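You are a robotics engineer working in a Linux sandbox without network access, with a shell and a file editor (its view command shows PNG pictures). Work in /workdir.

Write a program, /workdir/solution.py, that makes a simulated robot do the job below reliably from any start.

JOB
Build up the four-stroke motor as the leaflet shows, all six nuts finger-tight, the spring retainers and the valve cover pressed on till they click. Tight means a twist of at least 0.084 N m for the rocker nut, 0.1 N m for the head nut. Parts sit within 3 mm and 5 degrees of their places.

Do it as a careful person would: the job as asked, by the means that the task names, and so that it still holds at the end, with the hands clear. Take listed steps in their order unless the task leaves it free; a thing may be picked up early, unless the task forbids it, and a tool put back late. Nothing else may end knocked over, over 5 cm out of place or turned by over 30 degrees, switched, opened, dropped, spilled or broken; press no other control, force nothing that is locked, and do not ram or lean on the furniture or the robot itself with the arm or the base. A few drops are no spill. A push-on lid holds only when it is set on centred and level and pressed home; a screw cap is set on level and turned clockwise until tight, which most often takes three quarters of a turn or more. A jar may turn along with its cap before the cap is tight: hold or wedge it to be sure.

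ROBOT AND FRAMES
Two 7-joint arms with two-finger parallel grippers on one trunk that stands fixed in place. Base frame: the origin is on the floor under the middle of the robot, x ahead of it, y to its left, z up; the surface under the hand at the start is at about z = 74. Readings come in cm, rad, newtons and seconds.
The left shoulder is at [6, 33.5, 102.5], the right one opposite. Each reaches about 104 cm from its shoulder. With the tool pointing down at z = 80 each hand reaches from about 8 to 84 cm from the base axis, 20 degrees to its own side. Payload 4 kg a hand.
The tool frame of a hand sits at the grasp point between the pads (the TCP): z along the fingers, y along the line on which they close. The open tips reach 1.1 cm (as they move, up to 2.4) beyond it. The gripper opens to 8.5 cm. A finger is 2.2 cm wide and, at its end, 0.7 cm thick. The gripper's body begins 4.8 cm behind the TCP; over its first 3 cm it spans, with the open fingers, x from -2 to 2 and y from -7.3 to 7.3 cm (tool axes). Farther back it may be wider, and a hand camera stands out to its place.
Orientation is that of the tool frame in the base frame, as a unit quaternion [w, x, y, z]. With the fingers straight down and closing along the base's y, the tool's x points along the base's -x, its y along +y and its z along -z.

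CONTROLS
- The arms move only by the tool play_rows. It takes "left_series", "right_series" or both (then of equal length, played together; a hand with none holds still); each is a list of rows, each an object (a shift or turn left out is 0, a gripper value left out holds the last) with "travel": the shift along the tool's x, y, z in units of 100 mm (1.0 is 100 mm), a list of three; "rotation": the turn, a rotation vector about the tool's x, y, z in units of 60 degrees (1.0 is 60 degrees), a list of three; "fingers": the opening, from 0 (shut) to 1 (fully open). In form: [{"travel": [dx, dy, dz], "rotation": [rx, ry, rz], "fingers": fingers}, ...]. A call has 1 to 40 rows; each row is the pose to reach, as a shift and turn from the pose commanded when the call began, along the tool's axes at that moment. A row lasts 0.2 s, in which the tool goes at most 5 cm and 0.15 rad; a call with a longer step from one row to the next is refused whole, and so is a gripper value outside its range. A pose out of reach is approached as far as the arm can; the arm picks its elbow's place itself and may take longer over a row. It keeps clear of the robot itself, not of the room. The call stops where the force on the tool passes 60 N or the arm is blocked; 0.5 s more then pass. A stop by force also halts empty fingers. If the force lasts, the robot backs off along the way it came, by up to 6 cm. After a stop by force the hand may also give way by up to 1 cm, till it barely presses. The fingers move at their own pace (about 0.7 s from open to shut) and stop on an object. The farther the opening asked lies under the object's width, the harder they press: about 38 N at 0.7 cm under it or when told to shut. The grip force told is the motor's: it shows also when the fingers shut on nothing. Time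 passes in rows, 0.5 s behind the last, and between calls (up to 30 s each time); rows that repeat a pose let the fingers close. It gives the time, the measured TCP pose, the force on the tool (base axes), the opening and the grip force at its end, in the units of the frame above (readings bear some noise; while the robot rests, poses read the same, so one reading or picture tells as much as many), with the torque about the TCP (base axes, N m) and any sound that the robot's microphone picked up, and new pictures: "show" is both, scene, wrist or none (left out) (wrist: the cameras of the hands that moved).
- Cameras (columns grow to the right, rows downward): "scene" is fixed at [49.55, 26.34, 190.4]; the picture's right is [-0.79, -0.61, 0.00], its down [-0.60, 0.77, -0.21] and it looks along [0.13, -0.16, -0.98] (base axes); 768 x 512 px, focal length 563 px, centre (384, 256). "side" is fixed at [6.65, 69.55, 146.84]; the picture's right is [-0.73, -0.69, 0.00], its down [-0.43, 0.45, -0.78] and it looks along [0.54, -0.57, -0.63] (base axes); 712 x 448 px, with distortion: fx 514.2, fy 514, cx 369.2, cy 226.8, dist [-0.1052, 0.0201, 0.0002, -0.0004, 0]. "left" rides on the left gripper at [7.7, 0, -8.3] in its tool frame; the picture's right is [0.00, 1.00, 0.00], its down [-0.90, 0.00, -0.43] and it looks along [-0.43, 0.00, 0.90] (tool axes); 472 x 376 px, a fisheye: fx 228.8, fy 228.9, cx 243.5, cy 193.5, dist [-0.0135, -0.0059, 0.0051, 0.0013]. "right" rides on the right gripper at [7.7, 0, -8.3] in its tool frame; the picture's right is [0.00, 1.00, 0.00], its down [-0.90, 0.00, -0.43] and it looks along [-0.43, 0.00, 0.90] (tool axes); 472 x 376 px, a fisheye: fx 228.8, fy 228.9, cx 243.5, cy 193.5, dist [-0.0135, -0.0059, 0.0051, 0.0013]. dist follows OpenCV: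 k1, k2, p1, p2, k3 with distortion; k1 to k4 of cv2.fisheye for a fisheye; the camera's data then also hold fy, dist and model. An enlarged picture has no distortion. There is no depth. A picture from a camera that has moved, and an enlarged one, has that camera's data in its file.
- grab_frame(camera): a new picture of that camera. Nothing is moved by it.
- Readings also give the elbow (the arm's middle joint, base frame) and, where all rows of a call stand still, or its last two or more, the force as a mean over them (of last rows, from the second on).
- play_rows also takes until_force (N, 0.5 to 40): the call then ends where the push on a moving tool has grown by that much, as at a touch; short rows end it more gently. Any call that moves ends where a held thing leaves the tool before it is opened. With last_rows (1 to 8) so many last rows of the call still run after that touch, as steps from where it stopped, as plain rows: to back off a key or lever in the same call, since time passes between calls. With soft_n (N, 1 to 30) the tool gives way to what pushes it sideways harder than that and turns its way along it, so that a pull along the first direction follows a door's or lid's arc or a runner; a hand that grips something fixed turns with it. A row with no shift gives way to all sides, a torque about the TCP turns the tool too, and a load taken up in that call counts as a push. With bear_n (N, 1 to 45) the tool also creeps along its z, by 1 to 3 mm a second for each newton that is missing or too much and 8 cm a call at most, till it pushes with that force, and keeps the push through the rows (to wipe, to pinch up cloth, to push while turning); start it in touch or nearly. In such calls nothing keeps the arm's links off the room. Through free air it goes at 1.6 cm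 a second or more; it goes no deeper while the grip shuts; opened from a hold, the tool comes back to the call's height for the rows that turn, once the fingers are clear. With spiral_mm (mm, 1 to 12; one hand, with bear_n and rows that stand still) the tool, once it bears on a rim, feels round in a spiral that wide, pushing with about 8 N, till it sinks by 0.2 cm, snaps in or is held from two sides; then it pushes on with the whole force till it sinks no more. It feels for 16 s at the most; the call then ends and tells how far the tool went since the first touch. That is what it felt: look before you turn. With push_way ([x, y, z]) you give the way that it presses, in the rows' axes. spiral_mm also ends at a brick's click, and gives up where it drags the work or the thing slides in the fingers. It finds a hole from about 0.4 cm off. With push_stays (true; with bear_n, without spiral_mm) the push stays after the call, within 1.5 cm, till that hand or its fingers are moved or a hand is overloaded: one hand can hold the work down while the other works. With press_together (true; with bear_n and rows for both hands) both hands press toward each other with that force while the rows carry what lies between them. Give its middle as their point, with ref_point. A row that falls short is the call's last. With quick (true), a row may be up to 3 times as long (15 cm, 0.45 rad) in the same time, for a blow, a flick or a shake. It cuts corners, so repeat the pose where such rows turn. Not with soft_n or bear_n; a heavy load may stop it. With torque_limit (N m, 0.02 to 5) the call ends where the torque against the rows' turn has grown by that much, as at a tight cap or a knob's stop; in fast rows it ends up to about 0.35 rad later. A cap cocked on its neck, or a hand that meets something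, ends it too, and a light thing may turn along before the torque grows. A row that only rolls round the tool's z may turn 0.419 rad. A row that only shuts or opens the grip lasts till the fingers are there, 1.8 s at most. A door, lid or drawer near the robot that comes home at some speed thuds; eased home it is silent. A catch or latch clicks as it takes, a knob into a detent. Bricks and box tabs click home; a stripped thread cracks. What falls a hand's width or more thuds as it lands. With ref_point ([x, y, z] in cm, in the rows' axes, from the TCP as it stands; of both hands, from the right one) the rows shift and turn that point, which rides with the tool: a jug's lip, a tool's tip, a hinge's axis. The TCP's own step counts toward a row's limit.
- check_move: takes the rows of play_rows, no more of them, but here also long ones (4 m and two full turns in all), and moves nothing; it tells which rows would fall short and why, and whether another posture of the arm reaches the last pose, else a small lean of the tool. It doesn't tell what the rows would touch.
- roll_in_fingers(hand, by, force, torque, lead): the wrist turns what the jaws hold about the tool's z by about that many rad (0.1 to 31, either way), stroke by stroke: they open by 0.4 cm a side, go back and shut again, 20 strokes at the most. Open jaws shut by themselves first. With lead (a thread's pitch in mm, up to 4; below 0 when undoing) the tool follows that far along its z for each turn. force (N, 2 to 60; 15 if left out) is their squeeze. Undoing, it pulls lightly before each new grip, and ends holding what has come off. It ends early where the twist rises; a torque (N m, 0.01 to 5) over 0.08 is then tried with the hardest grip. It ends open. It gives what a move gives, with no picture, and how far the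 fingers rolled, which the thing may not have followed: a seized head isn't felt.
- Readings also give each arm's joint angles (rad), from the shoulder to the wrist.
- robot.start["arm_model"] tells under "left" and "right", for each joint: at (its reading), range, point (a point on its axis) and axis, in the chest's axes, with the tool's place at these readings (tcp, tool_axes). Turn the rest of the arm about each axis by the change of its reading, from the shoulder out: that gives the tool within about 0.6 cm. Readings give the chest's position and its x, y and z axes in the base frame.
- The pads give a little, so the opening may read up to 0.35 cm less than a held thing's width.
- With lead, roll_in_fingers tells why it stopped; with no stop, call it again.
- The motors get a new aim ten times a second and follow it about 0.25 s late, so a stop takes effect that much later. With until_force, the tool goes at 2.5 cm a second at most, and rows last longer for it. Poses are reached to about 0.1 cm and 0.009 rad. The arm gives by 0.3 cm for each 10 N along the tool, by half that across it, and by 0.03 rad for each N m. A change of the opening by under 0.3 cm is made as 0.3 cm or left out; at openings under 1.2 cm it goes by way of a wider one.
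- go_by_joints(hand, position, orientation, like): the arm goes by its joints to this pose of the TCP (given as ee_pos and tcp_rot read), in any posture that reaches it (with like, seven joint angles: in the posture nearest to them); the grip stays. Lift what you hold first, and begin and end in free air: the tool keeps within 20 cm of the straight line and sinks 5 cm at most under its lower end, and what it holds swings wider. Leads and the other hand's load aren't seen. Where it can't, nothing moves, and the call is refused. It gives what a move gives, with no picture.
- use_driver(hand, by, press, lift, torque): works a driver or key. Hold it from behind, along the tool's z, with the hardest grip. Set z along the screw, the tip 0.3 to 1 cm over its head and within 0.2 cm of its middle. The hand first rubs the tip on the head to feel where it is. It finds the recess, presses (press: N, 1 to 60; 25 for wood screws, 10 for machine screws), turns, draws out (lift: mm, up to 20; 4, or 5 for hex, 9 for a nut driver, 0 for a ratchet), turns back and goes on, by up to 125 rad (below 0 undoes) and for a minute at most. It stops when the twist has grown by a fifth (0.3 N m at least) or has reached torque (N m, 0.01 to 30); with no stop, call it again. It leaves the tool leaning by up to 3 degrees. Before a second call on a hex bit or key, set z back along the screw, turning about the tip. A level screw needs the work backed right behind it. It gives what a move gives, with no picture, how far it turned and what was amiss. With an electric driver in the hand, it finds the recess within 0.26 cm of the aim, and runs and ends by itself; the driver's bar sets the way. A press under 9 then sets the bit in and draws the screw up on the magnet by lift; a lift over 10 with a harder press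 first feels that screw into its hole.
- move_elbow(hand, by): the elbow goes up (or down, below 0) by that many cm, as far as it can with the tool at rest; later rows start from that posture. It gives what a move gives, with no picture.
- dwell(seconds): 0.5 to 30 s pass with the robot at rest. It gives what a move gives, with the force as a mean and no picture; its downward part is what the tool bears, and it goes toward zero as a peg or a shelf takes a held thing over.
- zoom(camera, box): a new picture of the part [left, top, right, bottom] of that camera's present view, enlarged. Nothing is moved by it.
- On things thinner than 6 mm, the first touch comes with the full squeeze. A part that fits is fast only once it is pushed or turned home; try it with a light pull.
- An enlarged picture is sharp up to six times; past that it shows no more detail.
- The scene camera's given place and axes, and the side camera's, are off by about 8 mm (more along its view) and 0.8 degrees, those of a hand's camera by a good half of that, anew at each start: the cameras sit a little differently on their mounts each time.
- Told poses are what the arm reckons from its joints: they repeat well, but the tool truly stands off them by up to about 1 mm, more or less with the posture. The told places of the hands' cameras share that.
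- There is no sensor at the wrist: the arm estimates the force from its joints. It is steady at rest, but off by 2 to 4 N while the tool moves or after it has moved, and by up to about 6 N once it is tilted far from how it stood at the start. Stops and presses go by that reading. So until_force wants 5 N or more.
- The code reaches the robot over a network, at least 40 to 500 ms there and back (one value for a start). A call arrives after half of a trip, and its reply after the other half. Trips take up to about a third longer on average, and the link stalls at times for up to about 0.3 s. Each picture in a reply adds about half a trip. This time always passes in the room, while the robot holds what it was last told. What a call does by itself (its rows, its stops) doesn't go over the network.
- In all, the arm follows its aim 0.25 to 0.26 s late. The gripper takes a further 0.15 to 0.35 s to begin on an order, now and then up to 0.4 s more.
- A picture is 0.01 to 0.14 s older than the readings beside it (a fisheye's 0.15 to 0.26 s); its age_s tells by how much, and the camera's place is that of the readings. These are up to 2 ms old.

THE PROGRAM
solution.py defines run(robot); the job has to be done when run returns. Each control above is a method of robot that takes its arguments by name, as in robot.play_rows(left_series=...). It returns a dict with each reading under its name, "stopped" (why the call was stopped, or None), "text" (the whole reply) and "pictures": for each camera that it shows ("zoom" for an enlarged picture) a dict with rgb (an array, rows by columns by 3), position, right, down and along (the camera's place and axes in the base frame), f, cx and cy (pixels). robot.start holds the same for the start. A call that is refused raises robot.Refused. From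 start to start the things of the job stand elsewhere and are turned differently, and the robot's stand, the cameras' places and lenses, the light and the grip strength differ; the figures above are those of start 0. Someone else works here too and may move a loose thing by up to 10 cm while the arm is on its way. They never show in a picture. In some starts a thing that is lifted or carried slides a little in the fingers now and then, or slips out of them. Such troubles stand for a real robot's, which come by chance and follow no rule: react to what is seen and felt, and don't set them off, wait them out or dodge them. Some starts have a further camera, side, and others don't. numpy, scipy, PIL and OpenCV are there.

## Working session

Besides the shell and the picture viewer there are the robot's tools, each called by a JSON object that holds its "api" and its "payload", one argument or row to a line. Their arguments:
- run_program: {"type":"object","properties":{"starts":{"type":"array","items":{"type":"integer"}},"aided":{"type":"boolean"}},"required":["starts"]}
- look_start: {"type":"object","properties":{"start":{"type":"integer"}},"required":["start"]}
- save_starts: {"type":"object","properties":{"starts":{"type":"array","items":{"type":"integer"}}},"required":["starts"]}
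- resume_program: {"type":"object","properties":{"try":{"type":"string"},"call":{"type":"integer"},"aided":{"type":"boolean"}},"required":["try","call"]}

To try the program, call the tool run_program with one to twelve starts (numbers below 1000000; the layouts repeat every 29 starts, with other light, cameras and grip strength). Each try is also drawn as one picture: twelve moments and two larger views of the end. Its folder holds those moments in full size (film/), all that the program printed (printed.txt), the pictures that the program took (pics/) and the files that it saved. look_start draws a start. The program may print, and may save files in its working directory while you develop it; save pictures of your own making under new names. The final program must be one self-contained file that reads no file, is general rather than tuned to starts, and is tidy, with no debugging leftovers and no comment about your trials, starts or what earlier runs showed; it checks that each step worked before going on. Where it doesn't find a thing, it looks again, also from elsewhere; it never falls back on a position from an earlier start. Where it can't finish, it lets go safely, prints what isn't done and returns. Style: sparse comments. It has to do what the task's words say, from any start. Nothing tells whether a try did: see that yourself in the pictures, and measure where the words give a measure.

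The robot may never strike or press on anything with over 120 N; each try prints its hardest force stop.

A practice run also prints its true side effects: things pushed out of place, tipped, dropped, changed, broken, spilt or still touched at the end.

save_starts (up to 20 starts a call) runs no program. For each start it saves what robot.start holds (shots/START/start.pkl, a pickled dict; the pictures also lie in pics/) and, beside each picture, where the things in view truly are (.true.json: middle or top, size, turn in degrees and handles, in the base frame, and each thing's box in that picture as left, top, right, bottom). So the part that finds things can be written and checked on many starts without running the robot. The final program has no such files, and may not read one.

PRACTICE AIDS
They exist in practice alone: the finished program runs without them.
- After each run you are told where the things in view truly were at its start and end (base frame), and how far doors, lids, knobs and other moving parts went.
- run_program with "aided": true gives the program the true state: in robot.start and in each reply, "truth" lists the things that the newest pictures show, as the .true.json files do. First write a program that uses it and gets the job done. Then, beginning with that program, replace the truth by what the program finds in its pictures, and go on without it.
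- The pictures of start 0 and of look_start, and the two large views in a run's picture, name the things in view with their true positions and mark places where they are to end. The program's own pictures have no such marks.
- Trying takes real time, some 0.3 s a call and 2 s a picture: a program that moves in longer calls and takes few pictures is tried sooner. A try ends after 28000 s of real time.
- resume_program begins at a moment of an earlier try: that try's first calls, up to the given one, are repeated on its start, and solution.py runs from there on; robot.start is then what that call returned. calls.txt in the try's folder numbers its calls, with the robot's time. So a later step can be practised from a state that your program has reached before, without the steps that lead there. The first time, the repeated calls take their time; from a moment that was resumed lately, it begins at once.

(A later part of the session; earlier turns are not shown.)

```bash
cd /workdir; cat src/60_bench.py src/70_job.py
```

```text
# ---------------------------------------------------------------- the bench

# Stations from which the table is surveyed: the tool's x, its tilt, and the x of the square that it looks at.
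ROWS = ((44, 0.0, 46), (58, 0.15, 63), (79, 0.5, 79))
COLUMNS = {"left": (50, 30, 10), "right": (-46, -28, -10)}
STATIONS = [(side, y, *row) for side in COLUMNS for i, row in enumerate(ROWS) for y in COLUMNS[side][::-1 if i % 2 else 1]]
SURE, PLAUSIBLE = 0.5, 0.3


@dataclass
class Load:
    part: Part
    arm: Arm
    grip: Grip
    hold: Pose

    @property
    def pose(self):
        return self.arm.pose @ self.hold.inv()


class Bench:
    """What is known to lie on the table, and the ways to look at it and move it."""

    def __init__(self, robot):
        self.arms = {side: Arm(robot, side) for side in COLUMNS}
        self.parts, self.doubts = [], []
        self.clutter, self.load = None, None

    def all_of(self, kind, mounted=False):
        return [part for part in self.parts if part.kind is kind and part.mounted == mounted]

    def terrain(self, *without):
        return Terrain(self.clutter, [part for part in self.parts if part not in without])

    def screens(self, view, part):
        """All that may hide the part in this view."""
        near = [other.body for other in self.parts if other is not part
                and norm(other.centre - part.centre) < other.kind.shape.radius + part.kind.shape.radius + 5]
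        held = [(self.load.part.kind.shape, self.load.pose)] if self.load and self.load.part is not part else []
        return near + held + [view.hand]

    # ------------------------------------------------------------ getting about

    def wake(self):
        for arm in self.arms.values():
            arm.unfold(Pose((44, 42 * arm.sign, 106), downward(arm.sign * np.pi / 2)))
        for arm in self.arms.values():
            for x, y in ((50, 44), (42, 30), (44, 14)):
                arm.follow(arm.route(arm.aim, Pose((x, y * arm.sign, 104), downward(np.pi))))
                if arm.calibrate():
                    break
            else:
                raise Trouble(f"the {arm.side} camera does not show the fingers")
            arm.follow(arm.route(arm.aim, arm.home), 8.5)

    def travel(self, arm, goal, width=None):
        """Goes over all that stands in the way, no higher than it must."""
        for other in self.arms.values():
            if other is not arm and goal is not arm.home and not other.is_at(other.home, 2):
                self.travel(other, other.home)
        path = arm.route(arm.aim, goal) if self.clutter is None else self.way(arm, goal, width)
        arm.follow(path, width)
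        arm.settle()

    def way(self, arm, goal, width):
        terrain = self.terrain()
        body = [finger_shape(round(w, 1)).skin[::3] for w in (arm.width, width or arm.width)] + [wrist_shape().skin]
        if self.load and self.load.arm is arm:
            body.append(self.load.hold.inv()(self.load.part.kind.shape.skin[::3]))
        body = np.vstack(body)

        def excess(poses, layer, room):
            return max(0, room + max(terrain.depth(arm.within_reach(pose)(body), layer) for pose in poses))

        def gate(pose, height):
            ends = [pose.moved(way * (height - pose.p[2]) / way[2]) for way in (UP, pose.R[:, 2])]
            return min(((3 * excess(between(pose, end, 1.5), 2, 0) + excess([end], -1, 1), end) for end in ends), key=lambda item: item[0])

        ways = []
        for height in np.arange(max(arm.pose.p[2], goal.p[2]), max(arm.pose.p[2], goal.p[2], 109) + 1, 2.0):
            (leaving, up), (arriving, down) = gate(arm.pose, height), gate(goal, height)
            detour = [pose.moved(min(0, 56 - pose.p[0]) * EX) for pose in (up, down)]
            for corners in ([up, down], [up, *detour, down]):
                risk = leaving + arriving + excess(arm.route(*corners, fineness=2), -1, 1)
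                ways.append((10 * risk + height + len(corners), corners))
            if min(cost for cost, _ in ways) <= height + 4:
                break
        corners = min(ways, key=lambda way: way[0])[1]
        path = [arm.within_reach(pose) for pose in arm.route(arm.aim, *corners, goal)]
        return [pose for a, b in zip([arm.aim] + path, path) for pose in between(a, b)]

    def park(self):
        for arm in self.arms.values():
            if not arm.is_at(arm.home, 2):
                self.travel(arm, arm.home)

    # ------------------------------------------------------------ looking

    def photograph(self, stations):
        views = []
        for side, y, x, tilt, middle in stations:
            self.travel(self.arms[side], Pose((x, y, 106), downward(np.pi, tilt)), 8.5)
            views.append(self.arms[side].overview(middle, y, 21))
        return views

    def missing(self):
        return [kind for kind in LARGE + SMALL + (ROD,)
                for _ in range(kind.count - sum(part.kind is kind for part in self.parts))]

    def take_stock(self, views, fallen):
        found = detect(views, self.missing(), self.parts, self.doubts, fallen)
        self.parts += found
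        for holder in (part for part in found if part.kind is HOLDER):
            rods = [Part(ROD, holder.pose @ Pose((x, 0, 0.6)), holder.quality) for x in (-2.35, 2.35)]
            self.parts += rods[:self.missing().count(ROD)]
        return found

    def survey(self, fallen=False):
        views = self.photograph(STATIONS)
        self.parts = [part for part in self.parts if part.mounted or part.quality > SURE]
        self.take_stock(views, fallen)
        self.clutter = clutter_map(views, [part.body for part in self.parts])

    def look_around(self, spot, fallen):
        """Looks for what is missing from the stations that are nearest to the spot."""
        nearest = sorted(STATIONS, key=lambda station: norm(vec(station[4], station[1]) - spot[:2]))[:4]
        self.take_stock(self.photograph([station for station in STATIONS if station in nearest]), fallen)

    def locate(self, arm, part, radius=1.2):
        """Takes a close look at a part that rests where it was last seen, or near; tells whether it is there."""
        shape = part.kind.shape
        view = arm.look(part.centre, shape.radius + radius)
        screens = self.screens(view, part)
        if part.kind is ROD and part.pose.R[2, 2] > 0.9:
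            tilts = [turn(vec(a, b, 0)) for a in (-0.05, 0, 0.05) for b in (-0.05, 0, 0.05)]
            guesses, slack, radius = [Pose(part.pose.p, R @ about_z(part.pose.yaw)) for R in tilts], vec(0.3, 0.3, 0.02, 0.06, 0.06, 0), 0.7
        else:
            spread = 0 if not part.kind.period and part.pose.R[2, 2] > 0.9 else min(0.5, 0.7 / shape.radius)
            guesses, slack = [part.pose.turned(about_z(yaw), part.centre) for yaw in np.unique(np.linspace(-spread, spread, 7))], ON_TABLE
        ranked = search(view, shape, guesses, radius, np.clip(0.02 * shape.radius, 0.04, 0.1), screens)
        seen = [Part(part.kind, fit([(view, shape, screens)], pose, slack, reach=0.2)) for _, pose in ranked[:3]]
        quality, pose = max(((rating(view, one, screens), one.pose) for one in seen), key=lambda item: item[0], default=(0, None))
        if quality > PLAUSIBLE:
            part.pose, part.quality = pose, quality
        return quality > PLAUSIBLE

    def gauge(self):
        """Measures how the load sits in the fingers."""
        load, arm = self.load, self.load.arm
        shape, expected = load.part.kind.shape, load.pose
        view = arm.look(expected(shape.centre), shape.radius + 0.6)
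        sights, pivot = [(view, shape, [view.hand])], vec(*load.grip.centre)
        slack = vec(0.08, 0.03, 0.12, 0.015, 0.06, 0.015)
        swings = np.linspace(-1, 1, 7) * min(0.3, 1.2 / shape.radius)
        guesses = [expected.turned(turn(angle * arm.pose.R[:, 1]), expected(pivot)).raised(-drop)
                   for angle in swings for drop in (-0.3, 0, 0.3, 0.6)]
        guesses.sort(key=lambda pose: -agreement(view, shape, pose, [view.hand])[0])
        fits = [fit(sights, pose, slack, arm.pose.R, 0.25, pivot) for pose in [expected] + guesses[:3]]
        scores = [agreement(view, shape, pose, [view.hand])[0] for pose in fits]
        best = int(np.argmax(vec(0.06, 0, 0, 0) + scores))
        load.hold = fits[best].inv() @ arm.pose
        return scores[best]

    # ------------------------------------------------------------ taking and putting down

    def stand_off(self, part, plan):
        """The tool's pose over a part from which it is looked at and taken."""
        tool = part.pose @ plan.hold
        top = part.pose(part.kind.shape.corners)[:, 2].max()
        clear = max(2.5, top + 1.2 - tool(finger_shape(round(plan.grip.width + plan.grip.gap, 1)).corners)[:, 2].min())
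        return tool.moved(tool.R[:, 2] * clear / tool.R[2, 2])

    def take(self, part, plan):
        """Closes the fingers on a part that lies where the plan has it, and lifts it clear."""
        arm, grip, tool = plan.arm, plan.grip, part.pose @ plan.hold
        way = tool.R[:, 2]
        above = self.stand_off(part, plan)
        arm.follow(between(arm.aim, above) + between(above, tool.moved(-way * min(2.0, 0.7 * norm(above.p - tool.p))), 0.6))
        touched = arm.feel(tool, 0.3, 8)
        if touched and (tool.p - arm.pose.p) @ way > 0.3:
            arm.move(above)
            raise Trouble(f"something is in the way of the {part.kind.name}")
        arm.fingers(max(0, grip.width - grip.pinch))
        if not -0.35 < arm.width - grip.width < 0.3 or arm.width < max(0, grip.width - grip.pinch) + 0.1:
            arm.fingers(grip.width + grip.gap)
            arm.move(above)
            raise Trouble(f"the fingers missed the {part.kind.name}")
        self.parts.remove(part)
        self.load = Load(part, arm, grip, plan.hold @ Pose(tool.inv()(arm.pose.p) * (1, 0, 1)))
        arm.move(arm.aim.raised(4.0 if part.kind is ROD else 1.5), stride=0.6)

    def let_go(self, pose, gap=None):
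        """Opens the fingers and draws them off the part, which stays at the pose."""
        load, arm = self.load, self.load.arm
        load.part.pose, self.load = pose, None
        self.parts.append(load.part)
        arm.fingers(load.grip.width + (gap or load.grip.gap))
        above = arm.aim.raised(0.3)
        arm.follow([above] + between(above, arm.within_reach(self.stand_off(load.part, load)), 0.8))
        arm.settle()

    def put_down(self, goal):
        load, arm = self.load, self.load.arm
        self.travel(arm, (goal @ load.hold).raised(2.0))
        self.gauge()
        arm.move((goal @ load.hold).raised(0.7))
        arm.feel((goal @ load.hold).raised(-0.1), 0.15)
        self.let_go(goal)


# ---------------------------------------------------------------- the job

@dataclass
class Step:
    """Heights are over the carrier's base: where the part ends and where it starts to go on."""
    kind: Kind
    carrier: Kind
    marks: Shape
    places: list
    seat: float
    entry: float
    rest: float = 0.0
    push: float = 0.0
    astride: tuple = ()
    pitch: float = 0.0
    twist: float = 0.0


MIDDLE, STUD_ENDS, VALVE_GEAR = [(0, 0)], stud_ends_shape(), valve_gear_shape(0.1)
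STEPS = (
    Step(GASKET, BLOCK, BLOCK.shape, MIDDLE, BLOCK_TOP, BLOCK_TOP + 4.1, rest=0.35),
    Step(HEAD, BLOCK, BLOCK.shape, MIDDLE, BLOCK_TOP + 0.2, BLOCK_TOP + 4.1),
    Step(HEAD_NUT, HEAD, STUD_ENDS, STUDS, 3.0, 3.9, rest=0.7, pitch=0.125, twist=0.18),
    Step(PLATE, HEAD, VALVE_GEAR, MIDDLE, 4.4, 7.5),
    Step(ROD, PLATE, PLATE.shape, ROD_HOLES, 2.05 - ROD_LENGTH, 0.25),
    Step(SPRING, HEAD, VALVE_GEAR, VALVES, 3.0, 6.45),
    Step(RETAINER, HEAD, VALVE_GEAR, VALVES, 5.4, 6.45, rest=0.15, push=22, astride=(0.9, 0.75)),
    Step(ROCKER, HEAD, VALVE_GEAR, ROCKER_STUDS, 6.4, 7.5),
    Step(ROCKER_NUT, HEAD, VALVE_GEAR, ROCKER_STUDS, 6.65, 7.5, rest=0.65, pitch=0.1, twist=0.15),
    Step(COVER, HEAD, VALVE_GEAR, MIDDLE, 3.0, 8.6, rest=0.3, push=25, astride=(3.2, 6.2)),
)
HOVER = 1.2
SIXTH = np.pi / 3


class Job(Bench):
    def carrier(self, step):
        return next(part for part in self.parts if part.kind is step.carrier)

    def seat(self, step, place, yaw=0.0):
        return self.carrier(step).pose @ flat(*place, step.seat, yaw)

    # ------------------------------------------------------------ fetching

    def plan(self, step, place):
        """The easiest part to take, a plan for it, and whether that plan leads to its seat or only to a better place."""
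        arms, seat = self.arms.values(), self.seat(step, place).raised(step.rest)
        rise, options = step.entry + HOVER - step.seat - step.rest, []
        for part in self.all_of(step.kind):
            terrain = self.terrain(part)
            plan = choose(arms, terrain, part, alike(seat, step.kind.period), rise, True, -2.0 * bool(step.pitch))
            options += [(plan.cost, part, plan, True)] if plan else []
            if step.kind not in (GASKET, ROD) and (not plan or plan.cost > 7):
                attitude = ON_ITS_SIDE if part.pose.R[2, 2] < -0.9 else UPRIGHT
                goals = [flat(*spot, TABLE, yaw) @ step.kind.resting(attitude)
                         for spot in terrain.free_spots(step.kind.shape.radius)[:1] for yaw in np.arange(24) * np.pi / 12]
                plan = goals and choose(arms, terrain, part, goals, 2.0, False)
                options += [(plan.cost + 4, part, plan, False)] if plan else []
        if not options:
            raise Trouble(f"no way to take the {step.kind.name}")
        return min(options, key=lambda option: option[0] + 20 * max(0, SURE - option[1].quality))[1:]

    def fetch(self, step, place):
        """Ends with a part in the fingers in a hold that fits the seat; gives its yaw on the seat."""
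        sighted = None
        for _ in range(12):
            if not self.all_of(step.kind):
                self.survey(fallen=True)
            part, plan, final = self.plan(step, place)
            arm, part.pose = plan.arm, plan.start
            if final and step.kind.shape.radius > 6.5 and sighted is not arm:
                self.travel(arm, (plan.goal @ plan.hold).raised(step.entry + HOVER - step.seat - step.rest), 8.5)
                self.sight(arm, step, place)
                sighted = arm
            self.travel(arm, self.stand_off(part, plan), plan.grip.width + plan.grip.gap)
            if not self.locate(arm, part):
                self.give_up_on(part)
            elif norm(part.pose.p - plan.start.p) < 0.7 and self.terrain(part).room(part.pose @ plan.hold, arm.width):
                self.take(part, plan)
                if final:
                    return (self.carrier(step).pose.inv() @ plan.goal).yaw
                self.put_down(plan.goal)
        raise Trouble(f"the {step.kind.name} could not be fetched")

    def give_up_on(self, part):
        self.parts.remove(part)
        self.doubts.append(part)
        self.look_around(part.centre, fallen=True)

    # ------------------------------------------------------------ fitting

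    def sight(self, arm, step, place):
        """Measures the carrier from where the arm is, around the seat."""
        carrier, large = self.carrier(step), step.kind.shape.radius > 6.5
        spot = vec(*place, step.entry - (3.0 if large else 0.6))
        view = arm.look(carrier.pose(spot), 9.0 if large else 2.5 if step.marks is STUD_ENDS else 4.5)
        screens = [screen for screen in self.screens(view, carrier) if screen[0] is not BLOCK.shape]
        slack = vec(0.15, 0.15, 0, 0, 0, 0 if step.marks is STUD_ENDS else 0.01)
        guesses = [carrier.pose] + [pose for _, pose in search(view, step.marks, [carrier.pose], 0.35, 0.04, screens, spot)]
        fits = [fit([(view, step.marks, screens)], pose, slack, reach=0.15, pivot=spot) for pose in guesses]
        quality, pose = max(((agreement(view, step.marks, pose, screens)[0], pose) for pose in fits), key=lambda item: item[0])
        if quality > PLAUSIBLE:
            shift = pose @ carrier.pose.inv()
            for part in self.parts:
                if part.mounted or part is carrier:
                    part.pose = shift @ part.pose
        return quality

    def insert(self, step, place, yaw):
        """Lowers the load onto its seat, or as far as it goes without force."""
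        load, arm = self.load, self.load.arm
        entry = step.entry - step.seat

        def tool(height):
            return (self.seat(step, place, yaw) @ load.hold).raised(height)

        def height():
            return arm.pose.p[2] - tool(0).p[2]

        def sink():
            if height() < step.rest + 1.0 or not arm.feel(arm.aim.raised(step.rest + 0.6 - height()), 0.3):
                arm.feel(arm.aim.raised(step.rest - 0.15 - height()), 0.12)
            return height() < step.rest + 0.13

        for attempt in range(4):
            self.travel(arm, tool(entry + HOVER))
            if step.kind.shape.radius < 6.5:
                self.sight(arm, step, place)
            self.gauge()
            arm.follow(between(arm.aim, tool(entry + 0.9)) + between(tool(entry + 0.9), tool(entry + 0.55), 0.12))
            drift = (arm.aim.p - arm.pose.p) * (1, 1, 0)
            arm.move(tool(entry + 0.25).moved(drift), stride=0.1)
            if not arm.feel(arm.aim.raised(max(-0.85, step.rest - entry - 0.4)), 0.12) and sink() or height() < step.rest + 0.13:
                return
            arm.play([arm.aim], bear_n=8, spiral_mm=3, push_way=(-arm.aim.R[2]).tolist())
            if sink():
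                return
            arm.move(arm.aim.raised(entry + HOVER - height()), stride=0.5)
        raise Trouble(f"the {step.kind.name} does not go on")

    def press(self, step, arm, part):
        """Pushes the part down with the fingertips, one on either side of its middle, till it clicks."""
        width, height = step.astride
        R = arm.aim.R
        tips = vec(np.clip(-15 * R[2, 0], -0.65, 0.65), 0, tip_depth(width))
        tool = Pose(part.pose(vec(0, 0, height + step.rest + 0.3)) - R @ tips, R)
        arm.fingers(width)
        arm.follow(between(arm.aim, tool.raised(1.0)) + between(tool.raised(1.0), tool, 0.25))
        clicked = False
        for force in (step.push, step.push + 7, step.push + 14):
            arm.play([arm.aim] * 12, bear_n=force, push_way=(-arm.aim.R[2]).tolist())
            clicked = "snap" in arm.text or "click" in arm.text
            if clicked:
                break
        arm.move(arm.within_reach(arm.aim.raised(3.0)), stride=1.0)
        arm.settle()
        return clicked

    def thread(self, step, seat):
        """Turns the held nut down its stud, stroke by stroke, and tightens it."""
        load, arm = self.load, self.load.arm
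        grip, axis = load.grip, load.pose.p
        lead, turned = step.pitch / (2 * np.pi), 0.0

        def stroke(path, **options):
            yaws = np.unwrap([pose.yaw for pose in [arm.aim] + path])
            arm.play(path, **options)
            return yaws[0] - yaws[1 + np.argmin([norm(rotvec(pose.R.T @ arm.pose.R)) for pose in path])]

        def upright():
            tips = vec(*axis[:2], seat.p[2] + max(0, step.rest - lead * turned) + grip.floor + 0.05)
            return arm.within_reach(Pose(tips + tip_depth(grip.width) * UP, downward(arm.aim.yaw + np.pi)), tips + 0.4 * UP)

        def roll(pose, by, sink):
            n = int(abs(by) / 0.4) + 1
            return [pose @ flat(0, 0, sink * by * i / n, by * i / n) for i in range(n + 1)]

        def wind_back(sixths):
            arm.fingers(grip.width + 0.7)
            arm.follow(between(arm.aim, upright())[:-1] + roll(upright(), -SIXTH * sixths, 0))

        def room():
            return 2.6 - arm.posture(arm.aim)[2]

        arm.move(arm.aim.raised(-0.08))
        for _ in range(3):
            if room() > 0.5:
                angles = np.arange(0.125, min(room(), 5), 0.125)
                turned += stroke([arm.within_reach(arm.aim.turned(about_z(-a), axis).raised(-lead * a), axis + UP) for a in angles], torque_limit=0.2)
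        if not arm.feel(arm.aim.raised(0.5), 0.12):
            return False
        load.part.pose, load.part.mounted, self.load = seat, True, None
        self.parts.append(load.part)
        for _ in range(16):
            wind_back(int((5.25 - room()) / SIXTH) + 0.5 * (arm.width > grip.width + 0.1))
            arm.fingers(grip.width - 0.2)
            axis = axis + 0.7 * arm.pose.R[:, 1] * ((arm.pose.p - arm.aim.p) @ arm.pose.R[:, 1])
            gain = stroke(roll(arm.aim, room(), lead), torque_limit=0.15)
            turned += gain
            if arm.stopped and lead * turned > step.rest - 0.1:
                break
        wind_back(round(arm.posture(arm.aim)[2] / SIXTH))
        for _ in range(3):
            arm.note(arm.robot.roll_in_fingers(hand=arm.side, by=4.0, lead=10 * step.pitch, torque=step.twist))
            if "rose to the torque" in (arm.stopped or ""):
                break
        arm.move(arm.within_reach(arm.aim.raised(3.0)), stride=0.8)
        arm.settle()
        return True

    def check(self, arm, part):
        """Tells whether the part is seen on its seat."""
        shape = part.kind.shape
        view = arm.look(part.centre if part.kind is not ROD else part.pose(10 * UP), min(shape.radius, 3.0 if part.kind is ROD else 99) + 1.5)
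        screens = self.screens(view, part)
        guesses = [part.pose @ flat(0, 0, z, yaw) for z in (0, 0.3, 0.6) for yaw in (np.arange(4) * SIXTH / 4 if part.kind.period == SIXTH else [0])]
        fits = [fit([(view, shape, screens)], pose, vec(0.08, 0.08, 0.2, 0.01, 0.01, 0.1), reach=0.25) for pose in guesses]
        quality, pose = max(((agreement(view, shape, pose, screens)[0], pose) for pose in fits), key=lambda item: item[0])
        return quality, part.pose.inv() @ pose

    def attempt(self, step, place):
        yaw = self.fetch(step, place)
        part, arm = self.load.part, self.load.arm
        self.insert(step, place, yaw)
        if step.pitch:
            if not self.thread(step, self.seat(step, place, yaw)):
                raise Trouble("no thread")
        else:
            self.let_go(self.seat(step, place, yaw), 0.6)
            if step.push:
                self.press(step, arm, part)
        part.mounted = True
        _, offset = self.check(arm, part)
        if part.kind in (HEAD, PLATE):
            part.pose = part.pose @ flat(*offset.p[:2], 0, offset.yaw)

    def mount(self, step, place):
        for _ in range(4):
            try:
                return self.attempt(step, place)
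            except Lost:
                load, self.load = self.load, None
                self.look_around(load.pose.p, fallen=True)
        raise Trouble(f"the {step.kind.name} keeps slipping")


def run(robot):
    job = Job(robot)
    job.wake()
    job.survey()
    for step in STEPS:
        for place in step.places:
            job.mount(step, place)
    job.park()
```

```bash
cd /workdir; cat dev/b.py dev/dbg.py dev/lay.py dev/tp.py dev/lg.sh dev/ed.py; ls dev runs
```

```text
"""b.py [until] [try_dir step] [extra.py]: builds solution.py with hooks"""
import sys,glob,base64,pickle
a=sys.argv[1:]; ex=[x for x in a if x.endswith('.py')]; a=[x for x in a if x not in ex]
s=''.join(open(f).read() for f in sorted(glob.glob('/workdir/src/*.py')))
R=None
if len(a)>2:
    raw=open(f'/workdir/runs/{a[1]}/state{a[2]}.pkl','rb').read(); R=base64.b64encode(raw).decode(); print('resume call',pickle.loads(raw)['n'])
s+=f'\nUNTIL={a[0] if a else 99}\nRESUME={R!r}\n'+open('/workdir/dev/dbg.py').read()+''.join(open(f).read() for f in ex)
open('/workdir/solution.py','w').write(s); compile(s,'s','exec')


# ======== development hooks
import time, pickle, zlib, base64, traceback, os
np.set_printoptions(precision=2, suppress=True, linewidth=220)
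_log = open('log.txt', 'w'); META = []; D = dict(n=0, t=0, view=None, t0=time.time())
SKIP = ()
KN = {k.name: k for k in LARGE + SMALL + (ROD,)}
def log(*a): print(f"[{D['n']} {D['t']:.0f}s]", *a, file=_log, flush=True)
def extra(t): return ' | '.join(l.split('; the commanded pose now lies')[0].replace('the commanded pose is now the measured one', 'RESYNC') for l in t.split('\n') if l and not any(l.startswith(k) for k in ('left_', 'right_', 'chest', 'left joints', 'right joints', 'time_s', 'stops so far')))
def pp(P): return (P.p, P.R)
def pr(P): return f"{P.p} r{np.degrees(rotvec(P.R)).round(1)}"
class Spy:
    def __init__(s, robot):
        s._r = robot; s.start = dict(robot.start); s.Refused = robot.Refused
        if RESUME:
            D['n'] = RESUME['n']; s.start.update(s.dwell(seconds=.5)); s.start['pictures'] = {c: s.grab_frame(camera=c)['pictures'][c] for c in ('left', 'right')}
    def __getattr__(s, k):
        f = getattr(s._r, k)
        def g(**kw):
            try: r = f(**kw)
            except Exception as e: log('REFUSED', k, str(e)[:300]); raise
            D['truth'] = r.get('truth', D.get('truth')); D['n'] += 1; D['t'] = r.get('time_s', D['t'])
            if k in ('play_rows', 'roll_in_fingers'):
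                side = kw.get('hand') or ('left' if 'left_series' in kw else 'right'); rows = kw.get(side + '_series', [])
                o = {a: b for a, b in kw.items() if not a.endswith('series') and a != 'push_way'}
                log('   .', side[0], len(rows), o or '', f"g{rows[0]['fingers']*8.5:.1f}" if rows and 'fingers' in rows[0] else '', np.array(r[side + '_ee_pos']), 'e', (np.array(r[side + '_ee_pos']) - D.pop('goal').p if 'goal' in D else ''), 'F', np.array(r[side + '_ft_force']).round(1), 'M%.2f' % r[side + '_moment'][2], 'w', r[side + '_grip_width'], r[side + '_grip_force'], 'q7 %.1f' % r[side + '_joint angles'][6], extra(r['text'])[:230])
            if k == 'dwell' and 'arm' in D: log('   . dwell', np.array(r[D['arm'].side + '_ee_pos']), 'e', np.array(r[D['arm'].side + '_ee_pos']) - D['arm'].aim.p, extra(r['text'])[:80])
            return r
        return g
_zoom = Arm.zoom
def zoom(s, points):
    v = _zoom(s, points); v.n = D['n']; D['view'] = v; return v
Arm.zoom = zoom
def tru(c):
    T = D.get('truth'); T = T.get('things') if isinstance(T, dict) else T
    if not T: return ''
    t = min(T, key=lambda t: norm(t['centre'] - c)); return f"TRUE {t['name']} {t['centre'] - c} y{t['yaw']} t{t['tilt']} {t['foot_top_z']}"
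def shot(tag, job, part, before, after, q):
    v = D['view']
    META.append(dict(n=v.n, tag=tag, kind=part.kind.name, cam=pp(v.pose), f=v.f, c=v.centre, tool=pp(v.tool), w=v.width, before=pp(before), after=pp(after), q=q,
                     others=[(o.kind.name, *pp(o.pose)) for o in job.parts if o is not part] + ([(job.load.part.kind.name, *pp(job.load.pose))] if job.load and job.load.part is not part else [])))
    pickle.dump(META, open('meta.pkl', 'wb'))
    d = after.p - before.p
    log(tag, part.kind.name, 'q', q, 'd(base)', d, 'd(tool)', d @ v.tool.R, 'r(tool)', np.degrees(rotvec(after.R @ before.R.T) @ v.tool.R).round(1), 'at', after.p, tru(after(part.kind.shape.centre)))
def hook(cls, name):
    def deco(f):
        old = getattr(cls, name); setattr(cls, name, lambda s, *a, **k: f(old, s, *a, **k))
    return deco
@hook(Arm, 'play')
def _(old, s, path, *a, **k):
    D['arm'] = s; D['goal'] = path[-1]; return old(s, path, *a, **k)
@hook(Bench, 'locate')
def _(old, s, arm, part, *a, **k):
    b = part.pose; r = old(s, arm, part, *a, **k); shot('locate', s, part, b, part.pose, round(float(part.quality), 2) if r else -1); return r
@hook(Bench, 'gauge')
def _(old, s, *a, **k):
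    b = s.load.pose; r = old(s, *a, **k); shot('gauge', s, s.load.part, b, s.load.pose, round(r, 2)); return r
@hook(Job, 'sight')
def _(old, s, arm, step, *a, **k):
    c = s.carrier(step); b = c.pose; r = old(s, arm, step, *a, **k); shot('sight', s, c, b, c.pose, round(r, 2)); return r
@hook(Job, 'check')
def _(old, s, arm, part, *a, **k):
    r = old(s, arm, part, *a, **k); shot('check', s, part, part.pose, part.pose @ r[1], round(r[0], 2)); return r
@hook(Job, 'plan')
def _(old, s, *a, **k):
    t = time.process_time(); r = part, p, final = old(s, *a, **k)
    log('PLAN', part.kind.name, part.centre, 'q%.2f' % part.quality, p.arm.side, 'final' if final else 'STAGE', 'cost %.1f' % p.cost, 'grip', part.kind.grips.index(p.grip), 'slant %.0f %.0f' % (slant(p.start @ p.hold), slant(p.goal @ p.hold)), 'roll %.1f %.1f' % (p.arm.posture(p.start @ p.hold)[2], p.arm.posture(p.goal @ p.hold)[2]), '%.1fs' % (time.process_time() - t)); return r
@hook(Bench, 'take_stock')
def _(old, s, views, *a, **k):
    r = old(s, views, *a, **k)
    log('STOCK', ' '.join(f'{p.kind.name}({p.centre[0]:.0f},{p.centre[1]:.0f}){p.quality:.2f}' for p in s.parts if not p.mounted), 'MISSING', [k.name for k in s.missing()])
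    pickle.dump([dict(rgb=cv2.imencode('.jpg', v.rgb, [1, 97, cv2.IMWRITE_JPEG_SAMPLING_FACTOR, cv2.IMWRITE_JPEG_SAMPLING_FACTOR_444])[1], cam=pp(v.pose), f=v.f, c=v.centre, tool=pp(v.tool), w=v.width) for v in views], open(f"survey{D['n']}.pkl", 'wb')); return r
def plain(p): return (p.kind.name, *pp(p.pose), p.quality, p.mounted)
@hook(Job, 'mount')
def _(old, s, step, place):
    i = [(a, b) for a in STEPS for b in a.places].index((step, place))
    if RESUME and i < RESUME['i']: return
    if i >= UNTIL or i in SKIP: return
    pickle.dump(dict(n=D['n'], i=i, parts=[plain(p) for p in s.parts], clutter=zlib.compress(np.uint8(s.clutter * 2).tobytes()), err={k: pp(a.mount_error) for k, a in s.arms.items()}), open(f'state{i}.pkl', 'wb'))
    log('==== STEP', i, step.kind.name, place, 'real %.0f' % (time.time() - D['t0'])); return old(s, step, place)
if RESUME:
    RESUME = pickle.loads(base64.b64decode(RESUME))
    @hook(Bench, 'wake')
    def _(old, s):
        for k, a in s.arms.items(): a.mount_error = Pose(*RESUME['err'][k])
        s.parts = [Part(KN[a], Pose(p, R), q, m) for a, p, R, q, m in RESUME['parts']]
        s.clutter = np.float32(np.frombuffer(zlib.decompress(RESUME['clutter']), np.uint8).reshape(300, 520) / 2); D['skip'] = 1
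    @hook(Bench, 'survey')
    def _(old, s, *a, **k):
        if not D.pop('skip', 0): old(s, *a, **k)
_run = run
def run(robot):
    try: _run(Spy(robot))
    except Exception as e: log(traceback.format_exc()); print('EXC', repr(e)[:100])
    import resource; log('END real %.0f cpu %.0f mem %d' % (time.time() - D['t0'], time.process_time(), resource.getrusage(0).ru_maxrss // 1024), {k: v for k, v in os.environ.items() if 'THREAD' in k})
import sys,time,os,zlib; sys.path.insert(0,'/workdir/dev')
from mv import *
from tr import truth
from PIL import Image
cv2.setNumThreads(1)
class FA(Arm):
    def __init__(s,side):
        s.side=side; s.sign=1 if side=='left' else -1; s.shoulder=vec(6,33.54*s.sign,102.5); s.mount=Pose((7.7,0,-8.3))
def where(n):
    for d in sorted(glob.glob('/workdir/runs/*_start*')):
        r,s=int(d.split('/')[-1][:3]),int(d.split('start')[-1])
        if r>=22 and s==n and any(120<int(f.split('survey')[-1][:-4])<160 for f in glob.glob(d+'/survey*.pkl') if f[-5].isdigit()): return r,s
def have(): return [n for n in range(29) if where(n)]
def views(n): return surveys(*where(n))
def blank():
    J=Job.__new__(Job); J.arms={s:FA(s) for s in ('left','right')}; J.parts,J.doubts,J.load=[],[],None; return J
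def lay(n,redo=''):
    f=f'/workdir/v/J{n}.pkl'; J=blank(); V=None
    if os.path.exists(f) and 'd' not in redo:
        P,J.clutter=pickle.load(open(f,'rb')); J.parts=[Part(KN[a],Pose(p,R),q) for a,p,R,q in P]
    else: V=views(n); J.take_stock(V,False); redo+='c'
    if 'c' in redo:
        J.clutter=clutter_map(V or views(n),[p.body for p in J.parts]); pickle.dump(([(p.kind.name,p.pose.p,p.pose.R,p.quality) for p in J.parts],J.clutter),open(f,'wb'))
    return J
def from_state(run,s,i):
    R=pickle.load(open(f'/workdir/runs/{run:03d}_start{s}/state{i}.pkl','rb')); J=blank()
    J.parts=[Part(KN[a], Pose(p, Rr), q, m) for a, p, Rr, q, m in R['parts']]
    J.clutter=np.float32(np.frombuffer(zlib.decompress(R['clutter']), np.uint8).reshape(300, 520) / 2); return J
def show(J):
    T=J.terrain(); return np.ascontiguousarray(cv2.applyColorMap(np.uint8(np.sqrt(T.layers[0]/3000)*255),cv2.COLORMAP_TURBO)[::-1,::-1,::-1][150:800,100:1500])
def report(n,J):
    T=truth(n%29); T=T.values() if isinstance(T,dict) else T; bad=[]
    for t in T:
        d,p=min(((norm(p.centre[:2]-t['centre'][:2]),p) for p in J.parts),key=lambda x:x[0])
        if d>.7 or p.kind.name.split()[-1] not in t['name']: bad.append((t['name'],t['centre'][:2],p.kind.name,round(d,1)))
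    return f"{n} missing {[k.name for k in J.missing()]} bad {bad} low {[(p.kind.name,round(p.quality,2)) for p in J.parts if p.quality<.5]}"
def sheet(ns,f='v/a.png',cols=3,k=.45):
    ims=[cv2.putText(cv2.resize(show(lay(n)),None,fx=k,fy=k,interpolation=cv2.INTER_AREA),str(n),(5,int(630*k)),0,.7,(255,255,255),2) for n in ns]; ims+=[ims[0]*0]*(-len(ims)%cols)
    Image.fromarray(np.vstack([np.hstack(ims[i:i+cols]) for i in range(0,len(ims),cols)])).save(f)
if __name__=='__main__':
    for n in eval(sys.argv[1]): print(report(n,lay(n,sys.argv[2])),flush=True)
from t8 import *
import time
class FA(Arm):
    def __init__(s,side):
        s.side=side; s.sign=1 if side=='left' else -1; s.shoulder=vec(6,33.54*s.sign,102.5); s.mount=Pose((7.7,0,-8.3))
def job(n):
    V=survey(n); F=[]
    for p in sorted(det(n),key=lambda p:-p.quality):
        if sum(q.kind is p.kind for q in F)<p.kind.count: F.append(p)
    J=Job.__new__(Job); J.arms={s:FA(s) for s in ('left','right')}; J.parts=F
    for h in [p for p in F if p.kind is HOLDER]: F+= [Part(ROD, h.pose @ Pose((x, 0, 0.6)), h.quality) for x in (-2.35, 2.35)]
    J.clutter=clutter_map(V,[p.body for p in F]); return J
def dry(J):
    out=[]
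    for step in STEPS:
        for place in step.places:
            for k in range(3):
                t=time.time()
                try: part,p,final=J.plan(step,place)
                except Trouble as e: out.append(f'{step.kind.name}: FAIL {[q.centre.round() for q in J.all_of(step.kind)]}'); break
                out.append(f"{step.kind.name}({part.centre[0]:.0f},{part.centre[1]:.0f}){p.arm.side[0]}{'' if final else ' STAGE'} c{p.cost:.1f} g{part.kind.grips.index(p.grip)} s{slant(p.start@p.hold):.0f}/{slant(p.goal@p.hold):.0f} {time.time()-t:.0f}s")
                part.pose=p.goal.raised(-step.rest*final); part.mounted=final
                if final: break
    return out
if __name__=='__main__':
    for n in eval(sys.argv[1]): print(n,'; '.join(dry(job(n))),flush=True)
import zlib
def from_state(run,s,i):
    R=pickle.load(open(f'/workdir/runs/{run:03d}_start{s}/state{i}.pkl','rb')); KN['push rod']=ROD
    J=Job.__new__(Job); J.arms={s:FA(s) for s in ('left','right')}; J.load=None
    J.parts=[Part(KN[a], Pose(p, Rr), q, m) for a, p, Rr, q, m in R['parts']]
    J.clutter=np.float32(np.frombuffer(zlib.decompress(R['clutter']), np.uint8).reshape(300, 520) / 2); return J
def show(J,f='v/a.png'):
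    T=J.terrain(); im=cv2.applyColorMap(np.uint8(np.sqrt(T.layers[0]/3000)*255),cv2.COLORMAP_TURBO)[::-1,::-1,::-1]; return np.ascontiguousarray(im)
#!/bin/bash
# lg.sh RUN START [from-step] [to-step] [v]
f=/workdir/runs/$(printf %03d $1)_start$2/log.txt
awk -v a=${3:--1} -v b=${4:-99} 'BEGIN{s=-1} /==== STEP/{s=$5} s>=a&&s<=b' $f | sed -E 's/stopped in row ([0-9]+) \((left|right) hand\): the force on the tool changed[^|]*/TOUCH\1/; s/ +/ /g; s/\[ /[/g' | if [ -z "$5" ]; then grep -v '\] \. [lr] '; else cat; fi | cut -c1-${W:-230}
def rep(f,a,b,n=None):
    f='/workdir/src/'+f; s=open(f).read(); assert a in s,a
    open(f,'w').write(s.replace(a,b))
def block(f,start,end,new):
    f='/workdir/src/'+f; s=open(f).read(); i=s.index(start); j=s.index(end,i+1) if end else len(s)
    open(f,'w').write(s[:i]+new+s[j:])
dev:
b.py
base0.py
c1.py
dbg.py
e1.py
e10.py
e11.py
e12.py
e13.py
e14.py
e2.py
e20.py
e3.py
e4.py
e5.py
e6.py
e7.py
e8.py
e9.py
ed.py
g1.py
g2.py
g3.py
lay.py
lg.sh
m1.py
m2.py
m3.py
m4.py
m5.py
m6.py
m7.py
m8.py
m9.py
mont.py
mos.py
mt.py
mv.py
o1.py
ov.py
p.py
skip.py
sv.py
t1.py
t10.py
t11.py
t12.py
t13.py
t2.py
t3.py
t4.py
t5.py
t6.py
t7.py
t8.py
t9.py
tp.py
vis0.py
xb.py

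runs:
003_start0
004_start0
005_start0
005_start1
005_start2
005_start3
006_start0
007_start0
007_start1
007_start10
007_start11
007_start2
007_start3
007_start4
007_start5
007_start6
007_start7
007_start8
007_start9
008_start0
009_start0
010_start0
011_start0
012_start0
013_start0
014_start0
015_start0
016_start0
017_start0
018_start0
019_start0
020_start0
021_start12
021_start13
021_start14
021_start15
021_start16
021_start17
021_start18
021_start19
021_start20
021_start21
021_start22
021_start23
022_start0
022_start12
023_start12
024_start12
024_start13
024_start14
024_start15
025_start12
026_start12
027_start12
028_start1
028_start10
028_start11
028_start16
028_start2
028_start3
028_start4
028_start5
028_start6
028_start7
028_start8
028_start9
```

```bash
cd /workdir; python dev/b.py 0; free -m; df -h /workdir | tail -1
```

```text
               total        used        free      shared  buff/cache   available
Mem:            3984         343        3517          13         348        3641
Swap:              0           0           0
/dev/vda        252G  3.6G   78G   5% /
```

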